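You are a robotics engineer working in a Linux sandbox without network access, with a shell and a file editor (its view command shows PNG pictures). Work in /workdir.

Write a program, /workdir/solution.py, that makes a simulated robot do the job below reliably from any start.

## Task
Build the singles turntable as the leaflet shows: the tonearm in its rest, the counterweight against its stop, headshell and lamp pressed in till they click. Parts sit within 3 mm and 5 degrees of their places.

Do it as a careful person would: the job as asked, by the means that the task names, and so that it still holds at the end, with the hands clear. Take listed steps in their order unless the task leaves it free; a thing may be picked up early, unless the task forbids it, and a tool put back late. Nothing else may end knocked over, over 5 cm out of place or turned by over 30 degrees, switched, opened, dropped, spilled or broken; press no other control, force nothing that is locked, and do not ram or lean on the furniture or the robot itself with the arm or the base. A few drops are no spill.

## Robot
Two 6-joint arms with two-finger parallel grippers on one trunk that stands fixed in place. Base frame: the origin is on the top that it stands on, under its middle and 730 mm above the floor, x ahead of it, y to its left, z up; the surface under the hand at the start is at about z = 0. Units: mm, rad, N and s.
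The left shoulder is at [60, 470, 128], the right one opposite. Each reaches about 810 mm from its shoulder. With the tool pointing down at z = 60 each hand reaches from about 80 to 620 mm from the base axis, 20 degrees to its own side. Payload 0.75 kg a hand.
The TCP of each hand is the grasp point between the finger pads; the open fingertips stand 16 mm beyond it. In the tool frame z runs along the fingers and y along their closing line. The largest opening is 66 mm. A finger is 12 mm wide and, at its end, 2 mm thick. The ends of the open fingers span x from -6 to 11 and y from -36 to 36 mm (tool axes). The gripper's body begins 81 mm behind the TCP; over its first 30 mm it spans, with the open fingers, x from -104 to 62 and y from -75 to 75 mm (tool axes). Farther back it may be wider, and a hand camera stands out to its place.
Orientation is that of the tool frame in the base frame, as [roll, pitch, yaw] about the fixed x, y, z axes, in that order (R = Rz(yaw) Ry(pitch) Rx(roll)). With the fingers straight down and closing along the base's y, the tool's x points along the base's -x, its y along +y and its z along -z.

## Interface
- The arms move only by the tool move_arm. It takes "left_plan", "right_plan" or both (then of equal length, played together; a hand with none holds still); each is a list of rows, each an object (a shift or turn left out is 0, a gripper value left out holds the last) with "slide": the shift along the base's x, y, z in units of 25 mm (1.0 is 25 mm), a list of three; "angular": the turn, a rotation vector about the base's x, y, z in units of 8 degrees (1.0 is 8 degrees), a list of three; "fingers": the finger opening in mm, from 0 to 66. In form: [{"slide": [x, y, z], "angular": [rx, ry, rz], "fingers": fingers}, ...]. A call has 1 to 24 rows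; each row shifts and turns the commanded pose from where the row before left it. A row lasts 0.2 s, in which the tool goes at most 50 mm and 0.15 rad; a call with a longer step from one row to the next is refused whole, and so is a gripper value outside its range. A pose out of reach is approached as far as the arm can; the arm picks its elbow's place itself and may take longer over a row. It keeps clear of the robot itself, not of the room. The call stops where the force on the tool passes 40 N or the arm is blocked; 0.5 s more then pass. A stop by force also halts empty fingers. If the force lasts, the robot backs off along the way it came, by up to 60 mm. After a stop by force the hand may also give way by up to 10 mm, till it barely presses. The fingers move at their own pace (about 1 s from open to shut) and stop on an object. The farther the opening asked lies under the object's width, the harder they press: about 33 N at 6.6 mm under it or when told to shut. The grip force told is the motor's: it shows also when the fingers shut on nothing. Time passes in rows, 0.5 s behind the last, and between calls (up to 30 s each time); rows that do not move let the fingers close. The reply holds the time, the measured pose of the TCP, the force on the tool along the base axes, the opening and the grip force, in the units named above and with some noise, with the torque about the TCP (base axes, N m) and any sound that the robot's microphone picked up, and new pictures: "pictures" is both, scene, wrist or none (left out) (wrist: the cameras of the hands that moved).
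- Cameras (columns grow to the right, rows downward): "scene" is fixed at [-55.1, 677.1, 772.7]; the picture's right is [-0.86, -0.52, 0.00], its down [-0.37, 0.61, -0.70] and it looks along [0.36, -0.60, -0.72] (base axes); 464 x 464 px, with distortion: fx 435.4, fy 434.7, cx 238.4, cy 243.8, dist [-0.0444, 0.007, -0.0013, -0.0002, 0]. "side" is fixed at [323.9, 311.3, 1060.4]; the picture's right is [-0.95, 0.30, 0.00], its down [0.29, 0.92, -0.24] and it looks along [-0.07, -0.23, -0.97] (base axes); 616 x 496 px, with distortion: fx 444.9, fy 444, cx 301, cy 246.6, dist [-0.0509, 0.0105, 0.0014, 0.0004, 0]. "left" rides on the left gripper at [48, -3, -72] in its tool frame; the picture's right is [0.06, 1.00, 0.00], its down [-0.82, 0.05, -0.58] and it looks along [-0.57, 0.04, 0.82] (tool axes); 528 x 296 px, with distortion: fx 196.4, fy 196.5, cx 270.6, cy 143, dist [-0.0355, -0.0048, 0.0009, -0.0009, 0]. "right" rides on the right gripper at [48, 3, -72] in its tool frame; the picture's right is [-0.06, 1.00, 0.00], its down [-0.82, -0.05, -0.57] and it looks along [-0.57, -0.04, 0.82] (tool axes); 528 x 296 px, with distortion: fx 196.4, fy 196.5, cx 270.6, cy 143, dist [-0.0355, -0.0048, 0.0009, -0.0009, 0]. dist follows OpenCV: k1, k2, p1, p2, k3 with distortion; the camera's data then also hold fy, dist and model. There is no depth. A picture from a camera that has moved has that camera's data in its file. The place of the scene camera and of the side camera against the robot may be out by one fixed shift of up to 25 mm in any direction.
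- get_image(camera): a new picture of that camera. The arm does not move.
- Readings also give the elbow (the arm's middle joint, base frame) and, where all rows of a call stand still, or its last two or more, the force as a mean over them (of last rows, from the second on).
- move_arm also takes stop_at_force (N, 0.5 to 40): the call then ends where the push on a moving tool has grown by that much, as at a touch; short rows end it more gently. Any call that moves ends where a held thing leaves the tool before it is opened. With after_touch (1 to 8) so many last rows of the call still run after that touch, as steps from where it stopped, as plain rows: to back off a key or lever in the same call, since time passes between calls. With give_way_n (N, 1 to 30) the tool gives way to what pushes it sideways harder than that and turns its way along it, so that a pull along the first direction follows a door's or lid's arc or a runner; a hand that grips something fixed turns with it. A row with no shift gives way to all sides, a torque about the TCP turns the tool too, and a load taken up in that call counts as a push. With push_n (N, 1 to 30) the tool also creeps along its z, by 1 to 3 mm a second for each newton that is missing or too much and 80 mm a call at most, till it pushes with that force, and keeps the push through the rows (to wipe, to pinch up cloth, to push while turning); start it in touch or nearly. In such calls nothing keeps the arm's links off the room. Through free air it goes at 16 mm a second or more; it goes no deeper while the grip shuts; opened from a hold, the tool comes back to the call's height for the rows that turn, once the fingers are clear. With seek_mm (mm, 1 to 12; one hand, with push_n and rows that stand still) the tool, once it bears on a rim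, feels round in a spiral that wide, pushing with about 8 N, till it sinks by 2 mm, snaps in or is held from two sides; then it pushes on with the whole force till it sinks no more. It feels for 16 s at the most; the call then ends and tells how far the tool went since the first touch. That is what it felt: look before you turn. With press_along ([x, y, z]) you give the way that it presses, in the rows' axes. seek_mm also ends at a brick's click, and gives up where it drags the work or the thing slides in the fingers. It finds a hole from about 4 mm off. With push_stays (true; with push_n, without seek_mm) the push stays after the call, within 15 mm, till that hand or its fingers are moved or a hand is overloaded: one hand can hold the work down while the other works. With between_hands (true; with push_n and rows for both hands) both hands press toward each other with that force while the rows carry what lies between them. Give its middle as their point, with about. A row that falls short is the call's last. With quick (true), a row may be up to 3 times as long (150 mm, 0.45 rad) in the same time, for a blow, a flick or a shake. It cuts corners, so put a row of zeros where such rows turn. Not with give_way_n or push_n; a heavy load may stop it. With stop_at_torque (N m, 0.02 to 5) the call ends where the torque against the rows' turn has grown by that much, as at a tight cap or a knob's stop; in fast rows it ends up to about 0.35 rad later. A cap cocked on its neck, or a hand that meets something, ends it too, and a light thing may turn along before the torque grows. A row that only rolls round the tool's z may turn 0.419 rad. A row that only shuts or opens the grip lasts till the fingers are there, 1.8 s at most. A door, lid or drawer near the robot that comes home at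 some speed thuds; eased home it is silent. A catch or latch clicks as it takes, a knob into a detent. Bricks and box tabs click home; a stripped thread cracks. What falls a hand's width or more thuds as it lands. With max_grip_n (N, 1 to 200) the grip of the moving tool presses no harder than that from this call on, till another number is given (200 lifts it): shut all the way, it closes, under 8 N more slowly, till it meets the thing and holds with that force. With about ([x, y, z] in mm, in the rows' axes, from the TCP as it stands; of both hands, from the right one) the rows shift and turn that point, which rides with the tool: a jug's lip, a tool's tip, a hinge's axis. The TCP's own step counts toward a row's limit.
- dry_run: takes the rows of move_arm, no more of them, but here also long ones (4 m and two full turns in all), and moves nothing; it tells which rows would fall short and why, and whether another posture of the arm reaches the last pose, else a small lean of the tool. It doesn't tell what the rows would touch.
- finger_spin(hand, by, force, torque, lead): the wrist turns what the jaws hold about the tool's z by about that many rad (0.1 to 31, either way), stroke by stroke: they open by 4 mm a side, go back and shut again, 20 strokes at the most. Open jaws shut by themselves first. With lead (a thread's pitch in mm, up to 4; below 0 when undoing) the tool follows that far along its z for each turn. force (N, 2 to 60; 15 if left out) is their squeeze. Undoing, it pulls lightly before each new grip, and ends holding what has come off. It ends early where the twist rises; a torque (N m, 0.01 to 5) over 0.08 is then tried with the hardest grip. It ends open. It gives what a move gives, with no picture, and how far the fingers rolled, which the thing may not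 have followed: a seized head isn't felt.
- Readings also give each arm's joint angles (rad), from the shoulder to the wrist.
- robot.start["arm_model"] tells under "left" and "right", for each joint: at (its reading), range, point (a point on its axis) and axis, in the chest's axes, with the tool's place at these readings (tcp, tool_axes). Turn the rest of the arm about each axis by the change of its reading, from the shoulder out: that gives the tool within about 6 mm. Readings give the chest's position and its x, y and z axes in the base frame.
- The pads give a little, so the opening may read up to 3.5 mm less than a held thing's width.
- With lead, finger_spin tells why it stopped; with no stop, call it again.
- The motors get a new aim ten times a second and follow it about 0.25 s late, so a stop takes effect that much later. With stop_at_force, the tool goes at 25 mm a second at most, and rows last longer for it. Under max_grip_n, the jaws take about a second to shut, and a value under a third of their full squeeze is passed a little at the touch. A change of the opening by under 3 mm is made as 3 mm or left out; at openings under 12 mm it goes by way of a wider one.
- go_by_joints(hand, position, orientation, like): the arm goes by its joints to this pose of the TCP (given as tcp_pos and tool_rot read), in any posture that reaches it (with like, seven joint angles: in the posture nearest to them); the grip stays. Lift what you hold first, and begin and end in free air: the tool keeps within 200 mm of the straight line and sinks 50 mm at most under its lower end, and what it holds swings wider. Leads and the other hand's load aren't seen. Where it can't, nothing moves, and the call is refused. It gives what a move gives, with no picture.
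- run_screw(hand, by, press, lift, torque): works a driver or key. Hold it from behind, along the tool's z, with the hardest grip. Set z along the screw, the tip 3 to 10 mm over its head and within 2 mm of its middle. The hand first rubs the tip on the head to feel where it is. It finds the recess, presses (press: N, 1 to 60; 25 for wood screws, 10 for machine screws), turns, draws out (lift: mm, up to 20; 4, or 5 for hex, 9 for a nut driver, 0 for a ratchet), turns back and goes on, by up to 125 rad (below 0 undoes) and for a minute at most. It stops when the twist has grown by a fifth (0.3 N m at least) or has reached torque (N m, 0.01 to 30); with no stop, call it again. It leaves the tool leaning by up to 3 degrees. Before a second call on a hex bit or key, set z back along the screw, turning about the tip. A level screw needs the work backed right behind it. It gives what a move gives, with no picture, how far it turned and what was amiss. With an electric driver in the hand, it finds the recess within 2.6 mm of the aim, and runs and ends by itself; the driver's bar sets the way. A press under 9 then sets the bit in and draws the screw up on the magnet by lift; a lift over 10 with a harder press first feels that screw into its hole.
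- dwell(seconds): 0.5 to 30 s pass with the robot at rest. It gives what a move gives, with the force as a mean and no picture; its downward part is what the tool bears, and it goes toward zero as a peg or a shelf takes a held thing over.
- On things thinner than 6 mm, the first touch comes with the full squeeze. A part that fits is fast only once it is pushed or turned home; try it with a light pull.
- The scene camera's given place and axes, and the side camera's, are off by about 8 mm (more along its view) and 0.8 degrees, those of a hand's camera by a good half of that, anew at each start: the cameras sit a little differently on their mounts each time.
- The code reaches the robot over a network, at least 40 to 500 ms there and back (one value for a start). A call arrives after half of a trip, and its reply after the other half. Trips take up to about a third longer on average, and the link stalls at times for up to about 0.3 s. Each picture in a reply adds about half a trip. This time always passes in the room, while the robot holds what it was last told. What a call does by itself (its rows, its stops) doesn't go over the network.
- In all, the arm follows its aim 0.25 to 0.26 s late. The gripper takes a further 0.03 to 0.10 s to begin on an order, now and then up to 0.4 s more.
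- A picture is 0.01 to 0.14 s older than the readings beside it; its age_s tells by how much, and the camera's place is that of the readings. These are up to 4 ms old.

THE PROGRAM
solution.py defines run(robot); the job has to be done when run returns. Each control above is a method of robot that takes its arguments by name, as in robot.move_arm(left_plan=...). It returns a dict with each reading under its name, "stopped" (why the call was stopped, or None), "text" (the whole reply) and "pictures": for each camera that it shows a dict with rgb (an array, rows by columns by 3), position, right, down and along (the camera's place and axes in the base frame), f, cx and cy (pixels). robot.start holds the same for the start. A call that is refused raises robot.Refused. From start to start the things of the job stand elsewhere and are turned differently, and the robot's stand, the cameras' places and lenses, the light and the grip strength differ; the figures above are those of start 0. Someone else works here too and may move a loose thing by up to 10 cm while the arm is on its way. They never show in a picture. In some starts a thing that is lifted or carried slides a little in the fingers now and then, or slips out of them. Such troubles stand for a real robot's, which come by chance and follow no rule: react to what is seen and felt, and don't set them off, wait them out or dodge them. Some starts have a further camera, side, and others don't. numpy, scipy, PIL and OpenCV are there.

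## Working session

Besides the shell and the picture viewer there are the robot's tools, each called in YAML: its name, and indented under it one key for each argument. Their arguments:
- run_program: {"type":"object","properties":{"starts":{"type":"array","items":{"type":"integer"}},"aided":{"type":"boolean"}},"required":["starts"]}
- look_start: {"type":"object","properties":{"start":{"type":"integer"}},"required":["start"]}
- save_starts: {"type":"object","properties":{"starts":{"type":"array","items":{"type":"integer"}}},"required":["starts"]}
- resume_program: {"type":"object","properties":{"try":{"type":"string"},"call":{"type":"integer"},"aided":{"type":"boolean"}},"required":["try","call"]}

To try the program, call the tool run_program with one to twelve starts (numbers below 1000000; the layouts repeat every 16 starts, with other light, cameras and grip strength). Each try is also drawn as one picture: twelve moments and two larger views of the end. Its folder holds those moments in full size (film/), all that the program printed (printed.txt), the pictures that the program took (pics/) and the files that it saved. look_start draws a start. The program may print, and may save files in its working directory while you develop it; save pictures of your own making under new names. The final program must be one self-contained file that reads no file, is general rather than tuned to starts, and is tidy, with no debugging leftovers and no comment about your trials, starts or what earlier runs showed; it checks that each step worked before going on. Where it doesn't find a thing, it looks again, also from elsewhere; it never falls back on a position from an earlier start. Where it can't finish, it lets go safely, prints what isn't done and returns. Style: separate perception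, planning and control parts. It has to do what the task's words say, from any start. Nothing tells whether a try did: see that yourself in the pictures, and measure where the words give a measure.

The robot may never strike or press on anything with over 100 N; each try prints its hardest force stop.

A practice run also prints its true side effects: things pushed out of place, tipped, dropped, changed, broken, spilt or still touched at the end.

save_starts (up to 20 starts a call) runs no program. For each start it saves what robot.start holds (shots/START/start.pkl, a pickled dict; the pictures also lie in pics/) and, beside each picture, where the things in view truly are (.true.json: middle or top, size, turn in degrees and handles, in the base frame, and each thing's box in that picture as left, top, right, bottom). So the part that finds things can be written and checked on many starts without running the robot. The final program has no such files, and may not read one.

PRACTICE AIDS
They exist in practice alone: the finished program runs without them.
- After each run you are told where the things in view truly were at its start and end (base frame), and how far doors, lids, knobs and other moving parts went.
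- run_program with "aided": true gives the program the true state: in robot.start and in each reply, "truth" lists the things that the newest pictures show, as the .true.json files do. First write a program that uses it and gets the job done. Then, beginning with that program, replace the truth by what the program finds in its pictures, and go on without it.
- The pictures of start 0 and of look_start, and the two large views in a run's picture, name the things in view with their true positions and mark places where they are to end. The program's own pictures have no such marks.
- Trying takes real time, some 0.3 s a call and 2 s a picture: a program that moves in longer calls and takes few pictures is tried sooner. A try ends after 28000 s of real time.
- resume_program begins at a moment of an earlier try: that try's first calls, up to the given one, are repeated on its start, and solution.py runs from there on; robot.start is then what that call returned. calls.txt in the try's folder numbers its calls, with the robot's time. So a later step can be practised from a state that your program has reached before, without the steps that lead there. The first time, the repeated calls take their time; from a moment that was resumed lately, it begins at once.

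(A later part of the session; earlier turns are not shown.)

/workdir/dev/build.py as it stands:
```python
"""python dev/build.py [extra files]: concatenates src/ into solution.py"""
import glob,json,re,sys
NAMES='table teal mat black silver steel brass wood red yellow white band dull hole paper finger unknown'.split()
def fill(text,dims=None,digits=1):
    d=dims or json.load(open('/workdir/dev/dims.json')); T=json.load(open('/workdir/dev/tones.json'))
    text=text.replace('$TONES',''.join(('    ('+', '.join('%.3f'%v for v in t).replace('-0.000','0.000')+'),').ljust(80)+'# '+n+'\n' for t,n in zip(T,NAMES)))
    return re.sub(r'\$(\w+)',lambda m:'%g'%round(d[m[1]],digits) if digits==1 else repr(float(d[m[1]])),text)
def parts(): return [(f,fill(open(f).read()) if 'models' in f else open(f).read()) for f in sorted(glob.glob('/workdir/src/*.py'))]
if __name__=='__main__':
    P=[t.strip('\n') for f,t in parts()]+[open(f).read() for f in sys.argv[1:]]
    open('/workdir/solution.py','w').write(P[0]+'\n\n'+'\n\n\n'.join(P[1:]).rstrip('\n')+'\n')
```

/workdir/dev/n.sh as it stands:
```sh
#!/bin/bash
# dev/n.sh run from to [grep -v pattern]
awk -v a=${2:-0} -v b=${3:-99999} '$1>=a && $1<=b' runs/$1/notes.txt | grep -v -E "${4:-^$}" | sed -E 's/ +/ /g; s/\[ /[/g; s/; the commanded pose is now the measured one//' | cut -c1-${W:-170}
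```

```bash
cd /workdir && cat src/60_control.py src/35_world.py
```

```text
# ======================================================================================
# Control
# ======================================================================================

class Arms:
    """Both arms. Their joints are soft and stick, so each joint is aimed ahead of where it is to go."""

    # How far each joint trails its aim: at least, and per mm of the hand's lever about it.
    SAG = np.array([[0, 6.8, 0, 0, 0, 0], [0, -0.061, -0.025, -0.05, -0.05, 0]]) / 1000
    FRICTION = np.array([[3, 6.4, 8.5, 3, 4.6, 2.6], [0, 0.026, 0, 0, 0, 0]]) / 1000
    STIFFNESS = np.array([200, 300, 290, 80, 80, 30]) * 1000     # N mm per rad

    def __init__(self, robot):
        self.robot, start = robot, robot.start
        chest = Pose(np.transpose(start["chest axes"]), start["chest position"])
        self.linkages = {hand: Linkage(start["arm_model"][hand], chest) for hand in HANDS}
        self.clicks, self.aims, self.ways = 0, {}, {}
        self.learnt = {hand: np.zeros((3, 6)) for hand in HANDS}
        self._read(start)
        self.mounts = {hand: self.told[hand].inv @ Picture(start["pictures"][hand]).told for hand in HANDS}
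        for hand in HANDS:
            self.relax(hand)

    def _read(self, reply):
        self.reply, self.postures, self.told = reply, {}, {}
        self.clicks += any(sound in str(reply.get("heard")) for sound in ("snap", "click"))
        for hand, linkage in self.linkages.items():
            self.told[hand] = Pose(Rotation.from_euler("xyz", reply[f"{hand}_tool_rot"]).as_matrix(),
                                   reply[f"{hand}_tcp_pos"])
            rough = linkage.angles(reply[f"{hand}_joint angles"])
            fine = linkage.solve(self.told[hand], rough)
            angles = fine if fine is not None and np.abs(fine - rough).max() < 0.05 else rough
            self.postures[hand] = Posture(angles, reply[f"{hand}_finger_gap"])

    def angles(self, hand):
        return self.postures[hand].angles

    def gap(self, hand):
        return self.postures[hand].gap

    def view(self, hand):
        return View(hand, Picture(self.robot.get_image(camera=hand)["pictures"][hand]), self.postures)

    def _lead(self, hand, angles, ways):
        """How far ahead each joint is aimed when it moves the given way: 1, -1, or 0 for rest."""
        points, axes, tool = self.linkages[hand].chain(angles)
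        lever = np.cross(tool(-110 * Z) - points, axes)[:, 2]
        friction = self.FRICTION[0] + self.FRICTION[1] * np.abs(lever)
        return self.SAG[0] + self.SAG[1] * lever + ways * friction + self.learnt[hand][ways, range(6)]

    def relax(self, hand):
        """Aim an arm so that it rests where it is. This ends any push and makes its aim known again."""
        self.ways[hand] = np.zeros(6, int)
        self.aims[hand] = self.angles(hand) + self._lead(hand, self.angles(hand), self.ways[hand])
        pose = self.linkages[hand].pose(self.aims[hand])
        try:
            self._read(self.robot.go_by_joints(hand=hand, position=pose.t.tolist(),
                                               orientation=Rotation.from_matrix(pose.R).as_euler("xyz").tolist(),
                                               like=list(self.reply[f"{hand}_joint angles"])))
        except self.robot.Refused:
            self.aims[hand] = self.angles(hand)

    def _play(self, hand, rows, **options):
        """Play rows, and tell why they stopped early, if they did."""
        for first in range(0, len(rows), 24):
            try:
                self._read(self.robot.move_arm(**{f"{hand}_plan": rows[first:first + 24]}, **options))
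                stopped = self.reply["stopped"]
            except self.robot.Refused as refusal:
                stopped = str(refusal)
            if stopped:
                self.relax(hand)
                return stopped
        return None

    def _rows(self, hand, start, end, stride, eased=False):
        """Rows that take the aim from one posture to another, joint by joint in step."""
        for count in itertools.count(1):
            shares = np.r_[:count, count - np.array([0.5, 0.2, 0] if eased else [0])] / count
            poses = [self.linkages[hand].pose(start + share * (end - start)) for share in shares]
            steps = np.array([a.step_to(b) for a, b in zip(poses, poses[1:])])
            if np.linalg.norm(steps.reshape(-1, 2, 3) / [[stride], [stride / 260]], axis=2).max() < 1:
                return [{"slide": (step[:3] / 25).tolist(), "angular": (np.degrees(step[3:]) / 8).tolist()}
                        for step in steps]

    def follow(self, hand, stops, stride, learn=False):
        """Pass through some postures by so many mm a row, and tell why the arm stopped early, if it did.

        Before a joint turns round, its aim crosses the friction band. With learn, the final miss corrects later aims.
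        """
        last, ways, aim, rows = self.angles(hand), self.ways[hand], self.aims[hand], []
        for index, stop in enumerate(stops):
            onward = np.where(np.abs(stop - last) > 0.0015, np.sign(stop - last), ways).astype(int)
            if (onward != ways).any():
                ready = aim + 0.85 * (self._lead(hand, last, onward) - self._lead(hand, last, ways))
                rows += self._rows(hand, aim, ready, 20)
                aim = ready
            end = stop + self._lead(hand, stop, onward)
            rows += self._rows(hand, aim, end, stride, index == len(stops) - 1)
            last, ways, aim = stop, onward, end
        self.aims[hand], self.ways[hand] = aim, ways
        stopped = self._play(hand, rows)
        if learn and not stopped:
            self.learnt[hand][ways, range(6)] += 0.6 * np.clip(last - self.angles(hand), -0.008, 0.008)
        elif stride > 25:
            self.learnt[hand] *= 0.5
        return stopped

    def fingers(self, hand, opening):
        self._play(hand, [{"fingers": float(opening)}, {}])

    def press(self, hand, way, force, reach):
        """Creep along a way, for about so many mm at most, till the tool pushes with the force."""
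        if not self._play(hand, [{}] * min(7 + int(reach / 3), 24), push_n=force, press_along=way.tolist()):
            self.relax(hand)

    def push(self, hand, angles, force, point):
        """Aim at a posture and, beyond it, by as much as each joint gives when a point of the tool exerts a force."""
        points, axes, tool = self.linkages[hand].chain(angles)
        self.ways[hand] = np.zeros(6, int)
        aim = angles + self._lead(hand, angles, self.ways[hand]) + np.cross(axes, tool(point) - points) @ force / self.STIFFNESS
        rows, self.aims[hand] = self._rows(hand, self.aims[hand], aim, 2.5), aim
        return self._play(hand, rows + [{}] * 3)

    def seek(self, hand, way, force):
        """Feel round for a hole, and press into it."""
        if not self._play(hand, [{}], push_n=force, press_along=way.tolist(), seek_mm=4):
            self.relax(hand)


class Motion:
    """Moves the hands among the things, in the coordinates of the estimate."""

    BRISK, STEADY, SLOW = 30, 12, 4     # mm a row

    def __init__(self, arms, world):
        self.arms, self.world = arms, world
        self.grips, self.lost = {}, {}

    def tool(self, hand):
        return self.world.tool(hand, self.arms.angles(hand))

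    def pose(self, name):
        """Where a thing is now, held or not."""
        parent = self.world.parent[name]
        return self.tool(parent) @ self.world.mean[name] if parent in HANDS else self.world.pose(name)

    def planner(self, hand):
        return Planner(self.world, hand, self.arms.postures[OTHER[hand]])

    def lose(self, name):
        """Strike a thing and its riders from the estimate, and note where to look for them first."""
        for each in reversed(self.world.family(name)):
            self.lost[each] = self.pose(each)(SHAPES[each].centre)
            self.world.forget(each)

    def check_load(self, hand):
        """Give up on a held part if the fingers have shut behind it."""
        for name in self.world.children(hand):
            if self.arms.gap(hand) < self.grips[hand].least:
                self.lose(name)
                raise Unable(f"the {name} has slipped out of the fingers")

    def _follow(self, hand, stops, stride, learn=False):
        stopped = self.arms.follow(hand, stops, stride, learn)
        if stopped and self.world.children(hand):
            self.arms.fingers(hand, 0)
        self.check_load(hand)
        if stopped:
            raise Unable(f"the {hand} arm was stopped on its way ({stopped})")

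    def travel(self, hand, goal):
        """Take an arm through free air to a posture; an idle other arm first goes home."""
        if not self.world.children(OTHER[hand]):
            self.go_home(OTHER[hand])
        self._travel(hand, goal)

    def go_home(self, hand):
        if np.abs(self.arms.angles(hand) - home(self.world, hand)).max() > 0.1:
            self._travel(hand, home(self.world, hand))

    def _travel(self, hand, goal):
        if goal is None:
            raise Unable("a pose is out of reach")
        self._follow(hand, self.planner(hand).route(self.arms.angles(hand), goal, self.arms.gap(hand)), self.BRISK)
        if np.abs(self.arms.angles(hand) - goal).max() > 0.08:
            raise Unable(f"the {hand} arm has not got to where it was sent")

    def _line(self, hand, start, end):
        """The postures along a straight line, without the first."""
        count = 1 + int(np.linalg.norm(end.t - start.t) / 18)
        stops = [self.world.angles_for(hand, start.toward(end, (step + 1) / count), self.arms.angles(hand))
                 for step in range(count)]
        if any(stop is None for stop in stops):
            raise Unable("a pose is out of reach")
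        return stops

    def slide(self, hand, tool, stride=STEADY):
        """Move a hand in a straight line."""
        self._follow(hand, self._line(hand, self.tool(hand), tool), stride)

    def back_off(self, hand):
        self.slide(hand, backed(self.tool(hand), STANDOFF))

    def move(self, hand, tool):
        """Move a hand straight to a pose that is near, and else by a planned way."""
        step = self.tool(hand).step_to(tool)
        if np.linalg.norm(step[:3]) < STANDOFF and np.linalg.norm(step[3:]) < 0.15:
            self.slide(hand, tool)
        else:
            self.travel(hand, self.world.angles_for(hand, tool))

    def home_in(self, hand, tool, way, points, tolerance):
        """Bring a hand slowly along a way to a pose, again and again till some points of it miss by little."""
        before, counted = tool.moved(-7 * way), np.eye(3) - 0.5 * np.outer(way, way)
        for attempt in range(5):
            self._follow(hand, self._line(hand, self.tool(hand), before) + self._line(hand, before, tool), self.SLOW, True)
            miss = np.linalg.norm((self.tool(hand)(points) - tool(points)) @ counted, axis=1).max()
            if miss < tolerance * (1 + attempt / 4):
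                break
        return miss

    def shove(self, hand, line, way, point, forces):
        """Push along a way with growing forces till something clicks or gives way, and tell whether it clicked.

        The tool is kept on the line through a pose; the force acts at a point of the tool.
        """
        clicks, start = self.arms.clicks, self.tool(hand)(point) @ way
        for force in forces:
            depth = self.tool(hand)(point) @ way
            angles = self.world.angles_for(hand, line.moved(way * (depth - line(point) @ way)), self.arms.angles(hand))
            if (angles is None or depth > start + 8 or self.arms.push(hand, angles, force * way, point)
                    or self.arms.clicks > clicks):
                break
        self.arms.relax(hand)
        return self.arms.clicks > clicks
HANDS = ("left", "right")
OTHER = {"left": "right", "right": "left"}
FINGER_NAMES = {hand: [f"{hand} finger {index}" for index in (0, 1)] for hand in HANDS}

# Rounds of a fit: each is a search width and the falling tolerances with which edges are matched, in pixels.
NEAR = ((9, (4, 2.5, 1.8)), (5, (1.8, 1.3)), (4, (1, 0.8, 0.8)))
FAR = ((36, (20, 14, 10)), (20, (9, 6, 4))) + NEAR


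def spread(shift, angle):
    """The independent ways in which a pose may be off, one a column, from their sizes in mm and degrees."""
    return np.diag(np.r_[np.broadcast_to(shift, 3), np.radians(np.broadcast_to(angle, 3))])


# How a thing may shift unseen: one that lies anyhow, and one that can only slide on the table.
TUMBLING = spread(4, 12)
SLIDING = spread((6, 6, 0.02), (0.01, 0.01, 3))


def slipping(held):
    """How a thing may shift in the fingers: it slides along the pads and turns about them."""
    lever = np.eye(6)
    lever[:3, 3:] = skew(PAD - held.t)
    return lever @ spread((4, 0.4, 4), (2.5, 10, 2.5))


@dataclass
class Posture:
    """What an arm's motors read."""
    angles: np.ndarray
    gap: float


@dataclass(eq=False)
class View:
    """A hand camera's picture with the postures that both arms had."""
    hand: str
    picture: Picture
    postures: dict


class World:
    """A joint estimate of where the things are and of how the arms and their cameras differ from the readings.

    Each entry of mean is a Pose or a vector and has its rows in one covariance. A thing's pose is kept in the
    frame of its parent: the base (None), a hand or the thing that it sits on. Each view has an entry for the error
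    of its own. A thing's slack is the spread of a shift that it may undergo unseen.
    """

    WANDER = spread(0.9, 0.25)

    def __init__(self, linkages, mounts):
        self.linkages = linkages
        self.mean, self.sizes, self.parent, self.slack, self.views = {}, {}, {}, {}, []
        self.covariance = np.zeros((0, 0))
        for hand in HANDS:
            offsets, sags = np.radians([1.2, 1.2, 1.5, 3, 2, 2]), np.full(6, 0.008)
            self._add((hand, "joints"), np.zeros(12), np.diag(np.r_[offsets, sags]))
            self._add((hand, "tool"), Pose(), spread(2.0, 0.4))
            self._add((hand, "mount"), mounts[hand], spread(4.0, 0.4))

    # ---- bookkeeping

    def copy(self):
        other = copy.copy(self)
        for name in ("mean", "sizes", "parent", "slack", "views", "covariance"):
            setattr(other, name, getattr(self, name).copy())
        return other

    def adopt(self, other):
        vars(self).update(vars(other.copy()))

    def _rows(self, key):
        start = sum(itertools.islice(self.sizes.values(), list(self.sizes).index(key)))
        return slice(start, start + self.sizes[key])

    def _add(self, key, value, doubts):
        self.mean[key], self.sizes[key] = value, len(doubts)
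        self.covariance = block_diag(self.covariance, doubts @ doubts.T)

    def _drop(self, key):
        rows = self._rows(key)
        self.covariance = np.delete(np.delete(self.covariance, rows, 0), rows, 1)
        del self.mean[key], self.sizes[key]

    def doubt(self, key, doubts):
        self.covariance[self._rows(key), self._rows(key)] += doubts @ doubts.T

    def loosen(self, name, share=1.0):
        self.doubt(name, share * self.slack[name])

    def put(self, name, pose, slack, parent=None, share=1.0):
        """Set a thing anew, doubted by a share of its slack."""
        self.forget(name)
        self._add(name, pose, share * slack)
        self.parent[name], self.slack[name] = parent, slack

    def hold(self, name, hand, held):
        self.put(name, held, slipping(held), hand, 0.4)

    def forget(self, name):
        if name in self.parent:
            self._drop(name)
            del self.parent[name], self.slack[name]

    def add_view(self, view):
        """Take in a view; its error is the more like that of the hand's last view the nearer the two are."""
        last, share = self._last_view(view.hand, view.postures[view.hand].angles)
        self._add(view, np.zeros(6), np.sqrt(1 - share ** 2) * self.WANDER)
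        if last:
            old, new = self._rows(last), self._rows(view)
            self.mean[view] = share * self.mean[last]
            self.covariance[new] += share * self.covariance[old]
            self.covariance[:, new] += share * self.covariance[:, old]
        self.views.append(view)
        for name in self.parent:
            self.doubt(name, spread(0.04, 0.01))

    def drop_views(self):
        """Let go of all views but each hand's last."""
        last = {view.hand: view for view in self.views}.values()
        for view in self.views:
            if view not in last:
                self._drop(view)
        self.views = list(last)

    # ---- the arms

    def _last_view(self, hand, angles):
        for view in reversed(self.views):
            if view.hand == hand:
                linkage = self.linkages[hand]
                step = linkage.pose(angles).step_to(linkage.pose(view.postures[hand].angles))
                return view, 0.97 * np.exp(-np.linalg.norm(step * [1, 1, 1, 250, 250, 250]) / 200)
        return None, 0.0

    def _joint_errors(self, hand, angles):
        """How the offsets and the sags of the joints enter their true angles."""
        return np.hstack([np.eye(6), np.diag(self.linkages[hand].jacobian(angles)[2] / 300)])

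    def tool(self, hand, angles, view=None):
        """The tool's true pose at these readings."""
        last, share = (view, 1.0) if view else self._last_view(hand, angles)
        true = angles + self._joint_errors(hand, angles) @ self.mean[hand, "joints"]
        pose = self.linkages[hand].pose(true) @ self.mean[hand, "tool"]
        return pose.nudged(share * self.mean[last]) if last else pose

    def angles_for(self, hand, pose, like=None):
        """The readings at which the tool truly has this pose, or None out of reach."""
        linkage = self.linkages[hand]
        true = linkage.solve(pose @ self.mean[hand, "tool"].inv, like)
        if true is None:
            return None
        angles = true - self._joint_errors(hand, true) @ self.mean[hand, "joints"]
        for _ in range(2):
            slopes = linkage.jacobian(true) / [[200], [200], [200], [1], [1], [1]]
            miss = self.tool(hand, angles).step_to(pose) / [200, 200, 200, 1, 1, 1]
            angles = angles + np.linalg.solve(slopes.T @ slopes + 1e-4 * np.eye(6), slopes.T @ miss)
        return angles

    def view_tool(self, view, hand=None):
        hand = hand or view.hand
        return self.tool(hand, view.postures[hand].angles, view if hand == view.hand else None)

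    def camera(self, view):
        return self.view_tool(view) @ self.mean[view.hand, "mount"]

    # ---- the things

    def _parent_pose(self, name, view):
        parent = self.parent[name]
        return Pose() if parent is None else self.view_tool(view, parent) if parent in HANDS else self.pose(parent)

    def pose(self, name, view=None):
        """A thing's pose in the base frame; a held thing needs the view that tells its hand's posture."""
        return self._parent_pose(name, view) @ self.mean[name]

    def centre(self, name):
        return self.pose(name)(SHAPES[name].centre)

    def children(self, parent):
        return [name for name in self.parent if self.parent[name] == parent]

    def family(self, name):
        """A thing and all that rides on it."""
        return [name] + [rider for child in self.children(name) for rider in self.family(child)]

    def standing(self, without=()):
        """The things that no hand holds, by name, as (shape, pose)."""
        return {name: (SHAPES[name], self.pose(name)) for name, parent in self.parent.items()
                if parent not in HANDS and name not in without}

    def scene(self, view, without=()):
        """All that a view may show, by name, as (solids, pose)."""
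        things = {name: (SHAPES[name].solids, self.pose(name, view)) for name in self.parent if name not in without}
        things["mast"] = MAST.solids, Pose()
        for hand, posture in view.postures.items():
            tool = self.view_tool(view, hand)
            for index, (shape, pose) in enumerate(arm_parts(self.linkages[hand], posture.angles)):
                things[f"{hand} arm {index}"] = shape.solids, pose
            if hand != view.hand:
                things["other hand"] = GRIPPER.solids + ([] if self.children(hand) else SPAN.solids), tool
            if hand == view.hand or self.children(hand):
                for name, (shape, pose) in zip(FINGER_NAMES[hand], finger_parts(tool, posture.gap)):
                    things[name] = shape.solids, pose
        return things

    # ---- fitting to pictures

    def _linearise(self, view, names, search):
        """The edges of the named things in a view, and how they move in it with each entry of the estimate."""
        scene, camera = self.scene(view), self.camera(view)
        order, things = list(scene), list(scene.values())
        measure_cast(view.picture, things, camera)
        edges = Edges(view.picture, things, camera, [order.index(name) for name in names if name in scene], search)
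        if not len(edges.owner):
            return None
        slopes = edges.slopes(camera)

        def effect(origin, axes=np.eye(3)):
            return np.c_[slopes @ axes, np.cross(edges.world - origin, slopes) @ axes]

        jacobian = np.zeros((len(slopes), len(self.covariance)))
        jacobian[:, self._rows((view.hand, "mount"))] = -effect(camera.t, self.view_tool(view).R)
        edges.names = np.array(order, object)[edges.owner]
        for name in set(edges.names) & set(self.parent):
            own, link = edges.names == name, name
            while link in self.parent:
                jacobian[own, self._rows(link)] = effect(scene[link][1].t, self._parent_pose(link, view).R)[own]
                link = self.parent[link]
        for hand, posture in view.postures.items():
            carried = np.isin(edges.names, FINGER_NAMES[hand] + self.children(hand))[:, None] - 1.0 * (hand == view.hand)
            tool = self.view_tool(view, hand)
            last, share = (view, 1.0) if hand == view.hand else self._last_view(hand, posture.angles)
            by_joints = self.linkages[hand].jacobian(posture.angles) @ self._joint_errors(hand, posture.angles)
            jacobian[:, self._rows((hand, "tool"))] = carried * effect(tool.t, tool.R)
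            jacobian[:, self._rows((hand, "joints"))] = carried * effect(tool.t) @ by_joints
            if last:
                jacobian[:, self._rows(last)] = carried * effect(tool.t) * share
        _, solid, count = np.unique(edges.owner * 100 + edges.solid, return_inverse=True, return_counts=True)
        edges.weight = edges.trust / (1 + count[solid] / 40)
        return edges, jacobian

    def fit(self, views, names, rounds=NEAR):
        """Bring the estimate into line with the edges of the named things in the views, and tell each one's support."""
        prior = np.linalg.inv(self.covariance)
        total = np.zeros(len(prior))
        for search, blurs in rounds:
            seen = [pair for pair in (self._linearise(view, names, search) for view in views) if pair]
            step = np.zeros(len(prior))
            for blur in blurs:
                information, pull = prior.copy(), -prior @ total
                for edges, jacobian in seen:
                    offset, sure = edges.assign(jacobian @ step, blur)
                    weighted = jacobian * (0.6 * sure * edges.weight / blur ** 2)[:, None]
                    information += weighted.T @ jacobian
                    pull += weighted.T @ offset
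                step = np.linalg.solve(information, pull)
            total += step
            for key, value in self.mean.items():
                change = step[self._rows(key)]
                self.mean[key] = value.nudged(change) if isinstance(value, Pose) else value + change
        self.covariance = np.linalg.inv(information)
        self.covariance = (self.covariance + self.covariance.T) / 2
        found, count = dict.fromkeys(names, 0.0), dict.fromkeys(names, 0.0)
        for edges, jacobian in seen:
            sure = edges.assign(jacobian @ step, 0.9)[1]
            for name in names:
                own = edges.names == name
                found[name] += edges.trust[own] @ sure[own]
                count[name] += edges.trust[own].sum()
        return {name: Support(found[name] / max(count[name], 1e-6), count[name]) for name in names}


@dataclass
class Support:
    """The share of a thing's edges that the pictures bear out, and how many were in view."""
    share: float
    count: float

    @property
    def weak(self):
        return self.count > 15 and self.share < 0.6

    @property
    def denies(self):
        return self.count > 15 and self.share < 0.3
```

```bash
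cd /workdir && cat src/40_find.py src/00_head.py; cat src/20_models.py
```

```text
RANDOM = np.random.default_rng(1)
WORK_AREA = np.array([[-40, -640], [760, 640]])
SEARCH_SPOTS = [np.array([x, y, 10]) for x in (70, 200, 330, 460) for y in range(-585, 586, 130)]
SIGHT = 420
UPRIGHT = ("plinth", "board", "leaflet")


class Evidence:
    """What a view shows beyond the things that are known: for each material, its log odds at each pixel."""

    def __init__(self, world, view, without=(), in_mid_air=False):
        self.picture, self.camera = view.picture, world.camera(view)
        things = list(world.scene(view, without).values())
        measure_cast(self.picture, things, self.camera)
        shape = self.picture.rgb.shape[:2]
        rays = self.picture.all_rays @ self.camera.R.T
        hits = cast(things, self.camera.t, rays)
        places = self.camera.t + rays * hits.distance[:, None]
        within = np.all((places[:, :2] > WORK_AREA[0]) & (places[:, :2] < WORK_AREA[1]), 1)
        material = np.where(within, hits.material, UNKNOWN).reshape(shape).astype(np.uint8)
        self.rays, self.places = rays.reshape(*shape, 3), places.reshape(*shape, 3)
        self.depth = cv2.erode(hits.distance.reshape(shape).astype(np.float32), np.ones((3, 3)))
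        self.tones = self.picture.tones(self.picture.smooth)
        near = np.ones((5, 5), np.uint8)
        murky = (cv2.dilate(material, near) != cv2.erode(material, near)) | (material >= PAPER)
        chances = np.array([np.exp(likeness(self.tones, m) + TONE_PEAK[m]) for m in range(UNKNOWN + 1)])
        otherwise = np.exp(self._expected(material)) + 0.04 * chances.sum(0)
        self.odds = np.log(chances / otherwise + 0.1).astype(np.float32)
        if not in_mid_air:
            self.odds[:, murky] = np.minimum(self.odds[:, murky], 0)

    def _expected(self, material):
        """The log likelihood of each pixel if it shows what is known; large surfaces are held to their own shade."""
        broad = likeness(self.tones, material)
        expected = broad + TONE_PEAK[material]
        for surface in (TABLE, WOOD, TEAL, MAT):
            own = material == surface
            weights = own * np.exp(broad / 3)
            for _ in range(2):
                sums = cv2.boxFilter(np.dstack([self.tones * weights[..., None], weights]), -1, (31, 31))
                shade = (sums[..., :3] + 0.02 * TONE_MEAN[surface]) / (sums[..., 3:] + 0.02)
                miss = (self.tones - shade) @ TONE_WHITENING[surface].T
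                miss[..., 0] *= np.where(miss[..., 0] < 0, 0.7, 2.0)
                local = -4 * np.log1p((miss ** 2).sum(-1) / 5)
                weights = own * np.exp((broad + local) / 3)
            expected[own] = local[own] + TONE_PEAK[surface]
        return expected

    def rate(self, shape, Rs, ts, blur):
        """About the summed log odds of the pixels that the shape would cover, for many poses at once."""
        score = np.zeros(len(ts))
        centres = self.camera.inv(ts + Rs @ shape.centre)
        margin = -shape.reach * self.picture.focal[0] / np.maximum(centres[:, 2:], 30)
        shown = np.flatnonzero((centres[:, 2] > 30) & (np.linalg.norm(centres, axis=1) < SIGHT + shape.reach)
                               & self.picture.holds(self.picture.project(centres), margin))
        if not len(shown):
            return score
        spots, seen = shape.spots
        Rs, ts = (self.camera.R.T @ Rs[shown]).astype(np.float32), self.camera.inv(ts[shown]).astype(np.float32)
        points = spots[:, :3].astype(np.float32) @ Rs.transpose(0, 2, 1) + ts[:, None]
        eyes = -np.einsum("nij,ni->nj", Rs, ts)
        distance = np.linalg.norm(points, axis=-1)
        facing = (eyes @ spots[:, 3:6].T - (spots[:, :3] * spots[:, 3:6]).sum(1)).clip(0)
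        area = spots[0, 7] * facing * self.picture.focal[0] ** 2 / np.maximum(points[..., 2], 30) ** 3
        area *= seen[((eyes - shape.centre) @ shape.SIDES.T).argmax(1)] & (points[..., 2] > 30)
        pixels = self.picture.project(points).astype(np.float32)
        area *= cv2.remap(self.depth, pixels, None, cv2.INTER_NEAREST) > distance - 8
        for material in np.unique(spots[:, 6]).astype(int):
            own = spots[:, 6] == material
            odds = cv2.dilate(self.odds[material], np.ones((3, 3))) if blur > 1.2 else self.odds[material]
            odds = cv2.GaussianBlur(odds, (0, 0), blur)
            values = cv2.remap(odds, np.ascontiguousarray(pixels[:, own]), None, cv2.INTER_LINEAR)
            score[shown] += (values * area[:, own]).sum(1)
        return score

    def judge(self, shape, pose, camera):
        """The summed log odds of the pixels that the shape covers, seen from camera, and how many they are."""
        pose = self.camera @ camera.inv @ pose
        offset = pose(shape.centre) - self.camera.t
        near = self.rays @ offset > np.sqrt(max(offset @ offset - shape.reach ** 2, 0))
        hits = cast([(shape.solids, pose)], self.camera.t, self.rays[near].astype(float))
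        shown = (hits.owner == 0) & (hits.distance < self.depth[near] + 4) & ~np.isin(hits.material, NONDESCRIPT)
        odds = self.odds[:, near][hits.material[shown], shown]
        return np.array([odds.sum(), len(odds)], float)

    def propose(self, shape, Rs):
        """For each rotation a place that lays a spot of the shape on a likely pixel, about as if it rested there."""
        spots = shape.spots[0]
        picked = spots[RANDOM.integers(len(spots), size=len(Rs))]
        ts = np.full((len(Rs), 3), np.nan)
        lowest = (Rs[:, 2] @ spots[:, :3].T).min(1)
        for material in np.unique(picked[:, 6]).astype(int):
            own = np.flatnonzero(picked[:, 6] == material)
            chance = cv2.GaussianBlur(self.odds[material], (0, 0), 1.2).clip(0).ravel().astype(float) ** 2
            if chance.sum() > 1:
                pixels = RANDOM.choice(len(chance), len(own), p=chance / chance.sum())
                rays, behind = self.rays.reshape(-1, 3)[pixels], self.places.reshape(-1, 3)[pixels]
                offsets = np.einsum("nij,nj->ni", Rs[own], picked[own, :3])
                floor = np.where(RANDOM.random(len(own)) < 0.6, behind[:, 2], RANDOM.choice([0, 16, DECK], len(own)))
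                way = (floor + offsets[:, 2] - lowest[own] - self.camera.t[2]) / np.minimum(rays[:, 2], -0.1)
                ts[own] = self.camera.t + rays * way[:, None] - offsets
        return ts


def random_rotations(count, upright):
    """Any heading; unless upright, half of them lie on one of the thing's six sides and half are anyhow."""
    yaws = Rotation.from_rotvec(RANDOM.uniform(0, 2 * np.pi, (count, 1)) * Z).as_matrix()
    if upright:
        return yaws
    sides = np.array([swing(side, Z) for side in (Z, Z, -Z, X, -X, Y, -Y)])
    anyhow = Rotation.from_quat(RANDOM.normal(size=(count, 4))).as_matrix()
    return np.where(RANDOM.random((count, 1, 1)) < 0.5, yaws @ sides[RANDOM.integers(7, size=count)], anyhow)


def distinct(shape, Rs, ts, scores, count, apart):
    """The indices of the best poses that differ from each other by so many mm at the thing's ends."""
    probes = shape.centre + shape.reach * (np.array([Z, -Z]) if shape.is_round else np.array([X, -X, Y]))
    marks = (probes @ Rs.transpose(0, 2, 1) + ts[:, None]).reshape(len(ts), -1) / np.sqrt(len(probes))
    left, chosen = np.argsort(-scores), []
    while len(left) and len(chosen) < count:
        chosen.append(left[0])
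        left = left[np.linalg.norm(marks[left] - marks[left[0]], axis=1) > apart]
    return np.array(chosen)


def climb(shape, evidence, Rs, ts, upright=False, count=4):
    """From many guesses, the few poses at which the shape explains the evidence best, the best first."""
    def rate(Rs, ts, blur):
        return sum(each.rate(shape, Rs, ts, blur) for each in evidence)

    freedom = np.array([1, 1, 0, 0, 0, 1] if upright else [1] * 6)
    size = np.sqrt(shape.reach / 30)
    scores = rate(Rs, ts, 2.0)
    for keep, children, stride, blur in ((80, 16, 5, 2), (50, 24, 3.5, 1.5), (30, 30, 2.5, 1), (20, 40, 1.6, 1),
                                         (12, 50, 1.1, 0.7), (10, 50, 0.7, 0.7)):
        best = distinct(shape, Rs, ts, scores, keep, 6 * size)
        Rs, ts = np.repeat(Rs[best], children, 0), np.repeat(ts[best], children, 0)
        steps = RANDOM.normal(size=(len(ts), 6)) * freedom * stride * size * RANDOM.uniform(0.3, 1.2, (len(ts), 1))
        steps[::children] = 0
        centres = ts + Rs @ shape.centre + steps[:, :3]
        Rs = Rotation.from_rotvec(1.6 * steps[:, 3:] / shape.reach).as_matrix() @ Rs
        ts = centres - Rs @ shape.centre
        scores = rate(Rs, ts, blur)
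        best = np.arange(0, len(ts), children) + scores.reshape(-1, children).argmax(1)
        Rs, ts, scores = Rs[best], ts[best], scores[best]
    return [Pose(Rs[i], ts[i]) for i in distinct(shape, Rs, ts, scores, count, 10 * size)]


def guesses(shape, evidence, upright=False, near=None, within=np.inf, count=4):
    """Likely poses of a thing that rests somewhere in view."""
    Rs = random_rotations(len(evidence) * (12000 // len(evidence)), upright)
    ts = np.vstack([each.propose(shape, share) for each, share in zip(evidence, np.split(Rs, len(evidence)))])
    if upright:
        ts[:, 2] *= 0
    centres = (ts + Rs @ shape.centre)[:, :2]
    good = np.all((centres > WORK_AREA[0]) & (centres < WORK_AREA[1]), 1)
    if near is not None:
        good &= np.linalg.norm(centres - near[:2], axis=1) < within
    good = np.flatnonzero(good)
    good = RANDOM.permutation(good)[:4000]
    return climb(shape, evidence, Rs[good], ts[good], upright, count) if len(good) else []


@dataclass
class Sighting:
    """A pose of a thing, with the estimate that holds it and how well the views bear it out."""
    world: World
    support: Support
    odds: float
    pixels: float
    merit: float

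    @property
    def promising(self):
        return self.merit > 3 and self.odds > 0

    @property
    def sound(self):
        return self.support.share > 0.4 and self.odds > 0.1 * self.pixels > 0


def weigh(world, name, pose, views, evidence, rounds):
    """Try a pose of a thing that stands free: fit it to the views in a copy of the world, and rate the result."""
    world, shape = world.copy(), SHAPES[name]
    if name in UPRIGHT:
        world.put(name, pose, SLIDING, share=2.5)
    else:
        world.put(name, pose, TUMBLING)
    support = world.fit(views, [name], rounds)[name]
    pose = world.mean[name]
    odds, pixels = sum(each.judge(shape, pose, world.camera(view)) for each, view in zip(evidence, views))
    gap = min([height_over_table(shape, pose)]
              + [gap_between((shape, pose), other) for other in world.standing(world.family(name)).values()])
    merit = odds / 25 + support.count * (support.share - 0.4) - min(max(abs(gap) - 1, 0) ** 2, 40)
    return Sighting(world, support, odds, pixels, merit)


def flipped(name, pose):
    middle = Pose(t=BULK[name] * Z)
    return pose @ middle @ Pose(turn(X, 180)) @ middle.inv


def sight(world, name, views, near=None, within=np.inf, rounds=NEAR):
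    """The likely poses of a thing that stands free somewhere in the views, the likeliest first."""
    evidence = [Evidence(world, view, world.family(name)) for view in views]
    shape = STOCKED_BOARD if name == "board" and name not in world.parent else SHAPES[name]
    poses = guesses(shape, evidence, name in UPRIGHT, near, within)
    if name == "platter":
        poses = poses[:2] + guesses(shape, evidence, True, near, within, count=2)
    if name in world.parent:
        poses.append(world.pose(name))
    found = [weigh(world, name, pose, views, evidence, rounds) for pose in poses]
    for _ in range(2 if found and name in BULK else 0):
        best = max(found, key=lambda each: each.merit).world.pose(name)
        level = Pose(swing(best.R[:, 2], np.sign(best.R[2, 2]) * Z))
        middle = Pose(t=best(BULK[name] * Z))
        for pose in (flipped(name, best), middle @ level @ middle.inv @ best):
            found.append(weigh(world, name, pose, views, evidence, rounds))
    return sorted(found, key=lambda each: -each.merit)


def match(world, view, names):
    """A copy of the world that is fitted to the named things and the fingers in a view, and each one's support."""
    def attempt(rounds):
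        trial = world.copy()
        support = trial.fit([view], names + sum(FINGER_NAMES.values(), []), rounds)
        return sum(each.share * each.count for each in support.values()), trial, support

    best = attempt(NEAR)
    if best[0] < 0.6 * sum(each.count for each in best[2].values()):
        wide = attempt(FAR[1:])
        best = wide if wide[0] > 1.05 * best[0] else best
    return best[1:]


def shifts(world, view, name):
    """Poses in its parent's frame to which a thing may have shifted: near ones, then the likeliest in the fingers."""
    pose, shape, hand = world.mean[name], SHAPES[name], world.parent[name]
    yield pose
    for step in world.slack[name].T:
        if np.linalg.norm(step * np.repeat([1, shape.reach], 3)) > 3.5:
            yield from (pose.nudged(1.5 * sign * step) for sign in (-1, 1))
    if hand in HANDS:
        turns = Rotation.from_rotvec(RANDOM.normal(0, 0.55, (6000, 1)) * Y).as_matrix()
        Rs, ts = turns @ pose.R, PAD + turns @ (pose.t - PAD) + RANDOM.normal(0, 10, (len(turns), 3)) * [1, 0, 1]
        tool = world.view_tool(view, hand)
        scores = Evidence(world, view, [name], True).rate(shape, tool.R @ Rs, tool(ts), 1.0)
        yield from (Pose(Rs[index], ts[index]) for index in distinct(shape, Rs, ts, scores, 8, 6))


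def track(world, view, name, support):
    """A pose near a thing's known one that the view bears out clearly better; or None."""
    best, least = None, max(support.share + 0.12, 0.5)
    for pose in shifts(world, view, name):
        trial = world.copy()
        trial.loosen(name)
        trial.mean[name] = pose
        found = trial.fit([view], world.family(name), FAR[1:])[name]
        if found.share > least and found.count > 0.5 * support.count:
            best, least = trial.mean[name], found.share
        if best and least > 0.68:
            break
    if not best and support.denies and world.parent[name] is None:
        found = sight(world, name, [view], world.centre(name), 140, FAR[1:])
        if found[0].sound and found[0].support.count > 30 and not found[0].support.weak:
            best = found[0].world.mean[name]
    return best


def observe(world, view, without=()):
    """Take in a view, follow things that have shifted, and tell each thing's support. A denied one stays as it was."""
    world.add_view(view)
    names = [name for name in world.parent if name not in without]
    fitted, support = match(world, view, names)
    for name in sorted(names, key=lambda name: -support[name].count):
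        pose = support[name].weak and track(fitted, view, name, support[name])
        if pose:
            world.mean[name] = pose
            if world.parent[name] in HANDS:
                world.slack[name] = slipping(pose)
            world.loosen(name)
            fitted, support = match(world, view, names)
    if any(support[name].denies for name in names):
        fitted = match(world, view, [name for name in names if not support[name].denies])[0]
    world.adopt(fitted)
    return support
"""Assemble the singles turntable with two arms and their hand cameras.

The file has five parts: geometry, the models of the things, perception, planning and control,
followed by the job itself. Lengths are in mm, forces in N, angles in rad unless a name says otherwise.
"""
import copy
import heapq
import itertools
from contextlib import suppress
from dataclasses import dataclass
from functools import cached_property

import cv2
import numpy as np
from scipy.linalg import block_diag
from scipy.spatial import ConvexHull
from scipy.spatial.transform import Rotation
from scipy.stats import qmc

# ======================================================================================
# The things. Each is described in its own frame; the kit's frames have x to its back and z up.
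# ======================================================================================

(TABLE, TEAL, MAT, BLACK, SILVER, STEEL, BRASS, WOOD, RED, YELLOW, WHITE, BAND, DULL, HOLE, PAPER, FINGER,
 UNKNOWN) = range(17)
NONDESCRIPT = (DULL, UNKNOWN)

# For each material: its mean lightness, red against green and yellow against blue, then the lower triangle
# of the Cholesky factor of their covariance.
TONES = np.array([
$TONES])
TONE_MEAN = TONES[:, :3]
TONE_WHITENING = np.linalg.inv([[[a, 0, 0], [b, c, 0], [d, e, f]] for a, b, c, d, e, f in TONES[:, 3:]])
TONE_PEAK = np.log(np.linalg.det(TONE_WHITENING))

ORIGIN = np.zeros(3)
DECK = $ph
BEARING = np.array([$bx, $by, DECK])
SOCKET = np.array([$sx, $sy, DECK])
PIVOT = np.array([$vx, $vy, DECK])
REST = np.array([$rx, $ry, DECK])
TUBE = np.array([0, 0, $tz])


def hole(axis, through, radius):
    """The dark mouth of a hole in a face that looks along the axis."""
    return rod(axis, through, 0, 0.1, radius, HOLE)


def block(centre, half_x, half_y, heights, material, trust=1.0):
    x, y, z = centre
    return box((x - half_x, x + half_x), (y - half_y, y + half_y), np.add(heights, z), material, trust)


PLINTH = Shape([
    block(ORIGIN, $px, $py, ($pz0, DECK), TEAL, 0.5),
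    block(ORIGIN, 110, 142, (0, $pz0), UNKNOWN, 0),
    rod(Z, BEARING, 0, 0.1, $matr, MAT),
    rod(Z, BEARING, 0, $bearh, $bearr, BRASS),
    hole(Z, BEARING + $bearh * Z, $bearo),
    rod(Z, SOCKET, 0, $sh, $sr, BLACK),
    hole(Z, SOCKET + $sh * Z, 3.3),
    rod(Z, PIVOT, 0, $flh, $flr, SILVER),
    rod(Z, PIVOT, $flh, $vh, $vr, BLACK),
    rod(Z, PIVOT, $vh, $pinh, $pinr, STEEL),
    rod(Z, REST, 0, $rh, $rr, BLACK),
    block(REST, $rt, $rw, ($rh, $rb), BLACK),
    block(REST + $rm * Y, $rt, $rp, ($rb, $rtop), BLACK),
    block(REST - $rm * Y, $rt, $rp, ($rb, $rtop), BLACK)])

BOARD = Shape([
    block(ORIGIN, $bX, $bY, (0, $bh), WOOD),
    rod(Z, ($h1x, $h1y, 0), $bh, $h1h, $h1r, WOOD),
    hole(Z, ($h1x, $h1y, $h1h), $h1o),
    rod(Z, ($h2x, $h2y, 0), $bh, $h2h, $h2r, WOOD),
    hole(Z, ($h2x, $h2y, $h2h), $h2o),
    rod(Z, ($tx, $ty, 0), $bh, $th, $tr, WOOD, 0.5),
    rod(Z, ($tx, $ty, 0), $th, 46, 4.5, WOOD, 0),
    block(($fx, $ty, 0), 4, 8, ($bh, 60), UNKNOWN, 0),
    block(($kx, $ky, 0), $kX, $kY, ($bh, $kh), WOOD, 0.5)])

LEAFLET = Shape([
    Hull([(x + back, y, z) for x, z in (($Lx0, 0), ($Lx1, $Lh)) for y in (-$Lw, $Lw) for back in (0, 2)], PAPER, 0.3),
    *(Hull([(x, y + side, z) for x, z in (($Wx0, 0), ($Wx1, 0), ($Wx2, $Wh)) for side in (-1, 1)], PAPER, 0.3)
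      for y in (-$Wy, $Wy))])

HUB = Shape([
    rod(Z, ORIGIN, 0, $hub0, $shr, STEEL),
    rod(Z, ORIGIN, $hub0, $hub1, $hubr, WHITE),
    rod(Z, ORIGIN, $hub1, $hubT, $spr, STEEL),
    rod(Z, ORIGIN, $hubT, $hubL, $spr, STEEL, 0.5, $sptip)], is_round=True)

PLATTER = Shape([
    rod(Z, ORIGIN, $Pb0, $Pbh - 0.2, $Pbr, DULL, 0),
    rod(Z, ORIGIN, $Pbh - 0.2, $Pbh, $Pbr, SILVER),
    hole(Z, $Pbh * Z, $Po),
    *(block(ORIGIN, *half, heights, material, trust) for half in ((73, $Psw), ($Psw, 73))
      for heights, material, trust in ((($Psz0, $Psz1 - 0.2), DULL, 0), (($Psz1 - 0.2, $Psz1), SILVER, 1))),
    rod(Z, ORIGIN, 0, $Ph - 0.2, 87, DULL, 0, bore=71.5),
    rod(Z, ORIGIN, $Ph - 0.2, $Ph, $Pmr, BLACK, bore=$Pmi)])

ADAPTER = Shape([
    rod(Z, ORIGIN, 0, $ah1, $ar, YELLOW),
    rod(Z, ORIGIN, $ah1, $ah, $ar, YELLOW, 0.3, $ar2),
    hole(Z, $ah * Z, $ao),
    hole(-Z, ORIGIN, $ao0)], is_round=True)

TONEARM = Shape([
    rod(Z, ORIGIN, 0, $Hh, $Hr, SILVER),
    rod(X, TUBE, $fr1, 0, $tubr, SILVER),
    rod(X, TUBE, $fr0, $fr1, $frr, BLACK),
    rod(X, TUBE, 9, $st1, $str, BLACK),
    rod(X, TUBE, $st1, $stub1, $stubr, STEEL)])

WEIGHT = Shape([
    rod(Z, ORIGIN, -$cwh, $cwh, $cwr, BRASS),
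    hole(Z, $cwh * Z, $cwo),
    hole(-Z, -$cwh * Z, $cwo)], is_round=True)

HEADSHELL = Shape([
    box(($hs0, $hs1), (-$hsw, $hsw), ($hsz0, $hsz1), RED),
    box(($hb0, $hb1), (-$hbw, $hbw), ($hbz, $hsz0), RED),
    rod(X, ORIGIN, $cl0, $cl1, $clr, BLACK),
    rod(X, ORIGIN, $cl1, $pl1, $plr, STEEL)])

LAMP = Shape([
    rod(Z, ORIGIN, 0, $l0, $lpr, STEEL),
    rod(Z, ORIGIN, $l0, $l1, $lr, SILVER),
    rod(Z, ORIGIN, $l1, $l2, $lbr, BAND),
    rod(Z, ORIGIN, $l2, $l3, $lr, SILVER),
    rod(Z, ORIGIN, $l3, $lL, $lr, SILVER, 1.0, $lcr)], is_round=True)

SHAPES = {"plinth": PLINTH, "board": BOARD, "leaflet": LEAFLET, "hub": HUB, "platter": PLATTER, "adapter": ADAPTER,
          "tonearm": TONEARM, "weight": WEIGHT, "headshell": HEADSHELL, "lamp": LAMP}

# Where the parts that have a cradle on the board lie in it.
CRADLES = {"tonearm": Pose(t=($tx, $ty, $th)),
           "weight": Pose(turn(Y, 90), (70, -6, 32)),
           "headshell": Pose(t=(-50.5, -5, 39.5))}

STOCKED_BOARD = Shape(BOARD.solids + [solid.placed(pose) for name, pose in CRADLES.items()
                                      for solid in SHAPES[name].solids])

# The middle of each round part's bulk on its axis: turned end over end about it, the part looks much the same.
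BULK = {"hub": 35.5, "adapter": 5.0, "lamp": 28.0}

# The middle of a finger's end, the middle of its pad and the hand's camera, in the tool's frame with the fingers shut.
FINGERTIP = np.array([2.2, 0, 16])
PAD = np.array([2.2, 0, 9])
EYE = np.array([48, 0, -72])
WIDEST = 66.0

# The robot: each finger in the tool's frame when shut, the gripper's body, the fingers' span, the mast and an arm.
FINGERS = [Shape([
    Hull([(x, side * y, 16) for x in (-2.72, 7.1) for y in (0, 1.67)]
         + [(x, side * y, -60) for x in (-30.39, 22.22) for y in (7.74, 35.26)], FINGER),
    rod(side * Y, (12, 0, -50), 4, 36, 14, UNKNOWN, 0),
    box((-22, 22), (side * 8, side * 38), (-81, -57), UNKNOWN, 0)]) for side in (-1, 1)]
GRIPPER = Shape([box((-38, 28), (-77, 77), (-106, -76), UNKNOWN, 0), box((20, 63), (-13, 13), (-94, -70), UNKNOWN, 0),
                 box((-118, -36), (-26, 26), (-144, -96), UNKNOWN, 0), box((-42, 42), (-42, 42), (-215, -106), UNKNOWN, 0)])
SPAN = Shape([Hull([(x, y, 18) for x in (-5, 9) for y in (-37, 37)]
                   + [(x, y, -81) for x in (-34, 28) for y in (-72, 72)], UNKNOWN, 0)])
MAST = Shape([rod(Z, ORIGIN, 0, 75, 62, UNKNOWN, 0), rod(Z, ORIGIN, 75, 900, 36, UNKNOWN, 0)])
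FOOT = Shape([rod(Z, ORIGIN, 0, 25, 125, UNKNOWN, 0), rod(Z, ORIGIN, 25, 150, 85, UNKNOWN, 0)])
UPPER_ARM = Shape([rod(Z, ORIGIN, 0, 306, 60, UNKNOWN, 0)])
FOREARM = Shape([rod(Z, ORIGIN, 0, 300, 45, UNKNOWN, 0, 40)])


def finger_parts(tool, opening):
    return [(finger, tool @ Pose(t=side * opening / 2 * Y)) for side, finger in zip((-1, 1), FINGERS)]


def arm_parts(linkage, angles):
    """The foot, the upper arm and the forearm as (shape, pose)."""
    shoulder, _, elbow, wrist = linkage.chain(angles)[0][:4]
    return [(FOOT, Pose(t=shoulder * [1, 1, 0])), (UPPER_ARM, Pose(swing(Z, elbow - shoulder), shoulder)),
            (FOREARM, Pose(swing(Z, wrist - elbow), elbow))]
```

```bash
cd /workdir && export OMP_NUM_THREADS=1 OPENBLAS_NUM_THREADS=1 && python dev/build.py dev/trace.py && python -m pyflakes solution.py 2>&1 | head; python -c "import solution" && wc solution.py && cat dev/m.sh && cat dev/core.py && ls dev
```

```text
python3.13: No module named pyflakes
  2658  15303 131270 solution.py
#!/bin/bash
# dev/m.sh run from to [keep-supports regex] [grep -v]: compact notes
dev/n.sh $1 $2 $3 "=track [a-z]+ *$|${5:-^$}" | cat >/dev/null
awk -v a=${2:-0} -v b=${3:-99999} '$1>=a && $1<=b' runs/$1/notes.txt | grep -v -E "=track [a-z]+ *$|${5:-^$}" | python -c "
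import sys,re
keep='${4:-zzz}'
for l in sys.stdin:
    l=re.sub(r'\b(plin|boar|plat|tone|weig|hub|adap|leaf|head|lamp)(\d+)/\d+!? ?',lambda m:m[0] if re.search(keep,m[1]) or '!' in m[0] else '',l)
    l=re.sub(r' +',' ',l).replace('[ ','[').replace('true-est','t-e').replace(' tilt ',' t'); l=re.sub(r' \(\d+s\)| yaw \S+| [a-z]+ at ',' ',l)
    print(l.rstrip()[:${W:-170}])
"
import pickle,glob,sys,os,json,time
sys.path.insert(0,'/workdir/dev')
import build
from mont import mont
for _f,_t in build.parts(): exec(compile(_t,_f,'exec'))
np.set_printoptions(precision=2,suppress=True,linewidth=200)
def toolpose(r,h): return Pose(Rotation.from_euler('xyz',r[h+'_tool_rot']).as_matrix(),r[h+'_tcp_pos'])
TRUE={'spoked platter':'platter','spindle hub':'hub','tonearm':'tonearm','centre adapter':'adapter','counterweight':'weight','headshell':'headshell','stylus lamp':'lamp','turntable plinth':'plinth','parts board':'board','turntable leaflet':'leaflet'}
def truth(start):
    out={}
    for f in glob.glob(f'/workdir/shots/{start%16}/pics/*.true.json'):
        for t in json.load(open(f))['things']: out[TRUE[t['name']]]=t
    return out
def draw(pic,things,cam,scale=2,crop=None,label=''):
    e=Edges(pic,things,cam,range(len(things)),3,2.5)
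    im=cv2.resize(pic.rgb[:,:,::-1].astype(np.uint8),None,fx=scale,fy=scale,interpolation=cv2.INTER_CUBIC)
    for i,u in enumerate(e.pixel):
        cv2.circle(im,tuple(np.round((u+.5)*scale-.5).astype(int)),1 if scale>1.9 else 0,(255,0,255) if e.sides[i,0]!=e.sides[i,1] else (255,120,0),-1)
    if crop is not None:
        x,y,w,h=crop; x=int(np.clip(x-w/2,0,pic.size[0]-w)*scale); y=int(np.clip(y-h/2,0,pic.size[1]-h)*scale); im=im[y:y+int(h*scale),x:x+int(w*scale)].copy()
    cv2.putText(im,label,(2,12),0,0.45,(0,255,255))
    return im
def load_views(run,start):
    st=pickle.load(open(f'shots/{start%16}/start.pkl','rb')); L=pickle.load(open(f'runs/{run}/log.pkl','rb'))
    K={h:Linkage(st['arm_model'][h],Pose(np.array(st['chest axes']).T,st['chest position'])) for h in HANDS}
    V=[]; M={h:[] for h in HANDS}
    for tag,r in L:
        for h in HANDS:
            if h in r['pictures']:
                pic=Picture(r['pictures'][h]); M[h].append(toolpose(r,h).inv@pic.told)
                v=View(h,pic,{g:Posture(K[g].solve(toolpose(r,g),K[g].angles(r[g+'_joint angles'])),r[g+'_finger_gap']) for g in HANDS}); v.tag=tag; V.append(v)
    return World(K,{h:(M[h][0] if M[h] else Pose()) for h in HANDS}),V
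def show(W,views,out='pics/m.png',cols=3,scale=1,name=None,size=(130,110)):
    ims=[]
    for v in views:
        C=W.camera(v); crop=None if name is None else (*v.picture.project(C.inv(W.pose(name,v)(SHAPES[name].centre))),*size)
        ims.append(draw(v.picture,list(W.scene(v).values()),C,scale,crop,getattr(v,'tag','')[:22]))
    return mont(ims,cols,1,out) if out else ims
def load_rec(run):
    log,notes=pickle.load(open(f'runs/{run}/rec.pkl','rb')); return log,notes
def rec_views(run):
    log,_=load_rec(run); st=log[0][2]
    class R:
        start=st; Refused=ValueError
        def go_by_joints(**k): raise ValueError
    A=Arms(R); M={h:A.told[h].inv@Picture(st['pictures'][h]).told for h in HANDS}; V=[]
    for i,(n,k,r) in enumerate(log[1:],1):
        if isinstance(r,tuple): continue
        if 'left_tcp_pos' in r: A._read(r)
        for h in HANDS:
            if h in r.get('pictures',{}): v=View(h,Picture(r['pictures'][h]),A.postures); v.tag=str(i); v.call=i; V.append(v)
    return World(A.linkages,M),V
def load_snap(run,call):
    class U(pickle.Unpickler):
        def persistent_load(s,n): return globals().get(n)
    return U(open(f'runs/{run}/snap{call}.pkl','rb')).load()
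af.py
ba.py
base.py
build.py
c1.py
cfg.json
core.py
ctl0.py
dimfit.py
dims.json
dims0.json
dims_new.json
e_grip.py
e_joint.py
e_joint2.py
e_k.py
e_lag.py
e_lag2.py
e_lag3.py
ed.py
fing.py
fric.py
gt
gt.py
hooks.py
j1.py
j2.py
j3.py
j4.py
j5.py
k1.py
k2.py
k3.py
kin0.py
ks.py
m.sh
m1.pkl
model0.py
mont.py
n.sh
ortho.py
p1.py
p2.py
p3.py
pmodel.py
rec.py
s1.py
s2.py
s3.py
sol_021.py
src_021
t1.py
t2.py
t3.py
t4.py
t5.py
t6.py
t7.py
tones.json
tones.py
trace.py
v1.py
v10.py
v11.py
v12.py
v13.py
v14.py
v15.py
v2.py
v3.py
v4.py
v5.py
v6.py
v7.py
v8.py
v9.py
```

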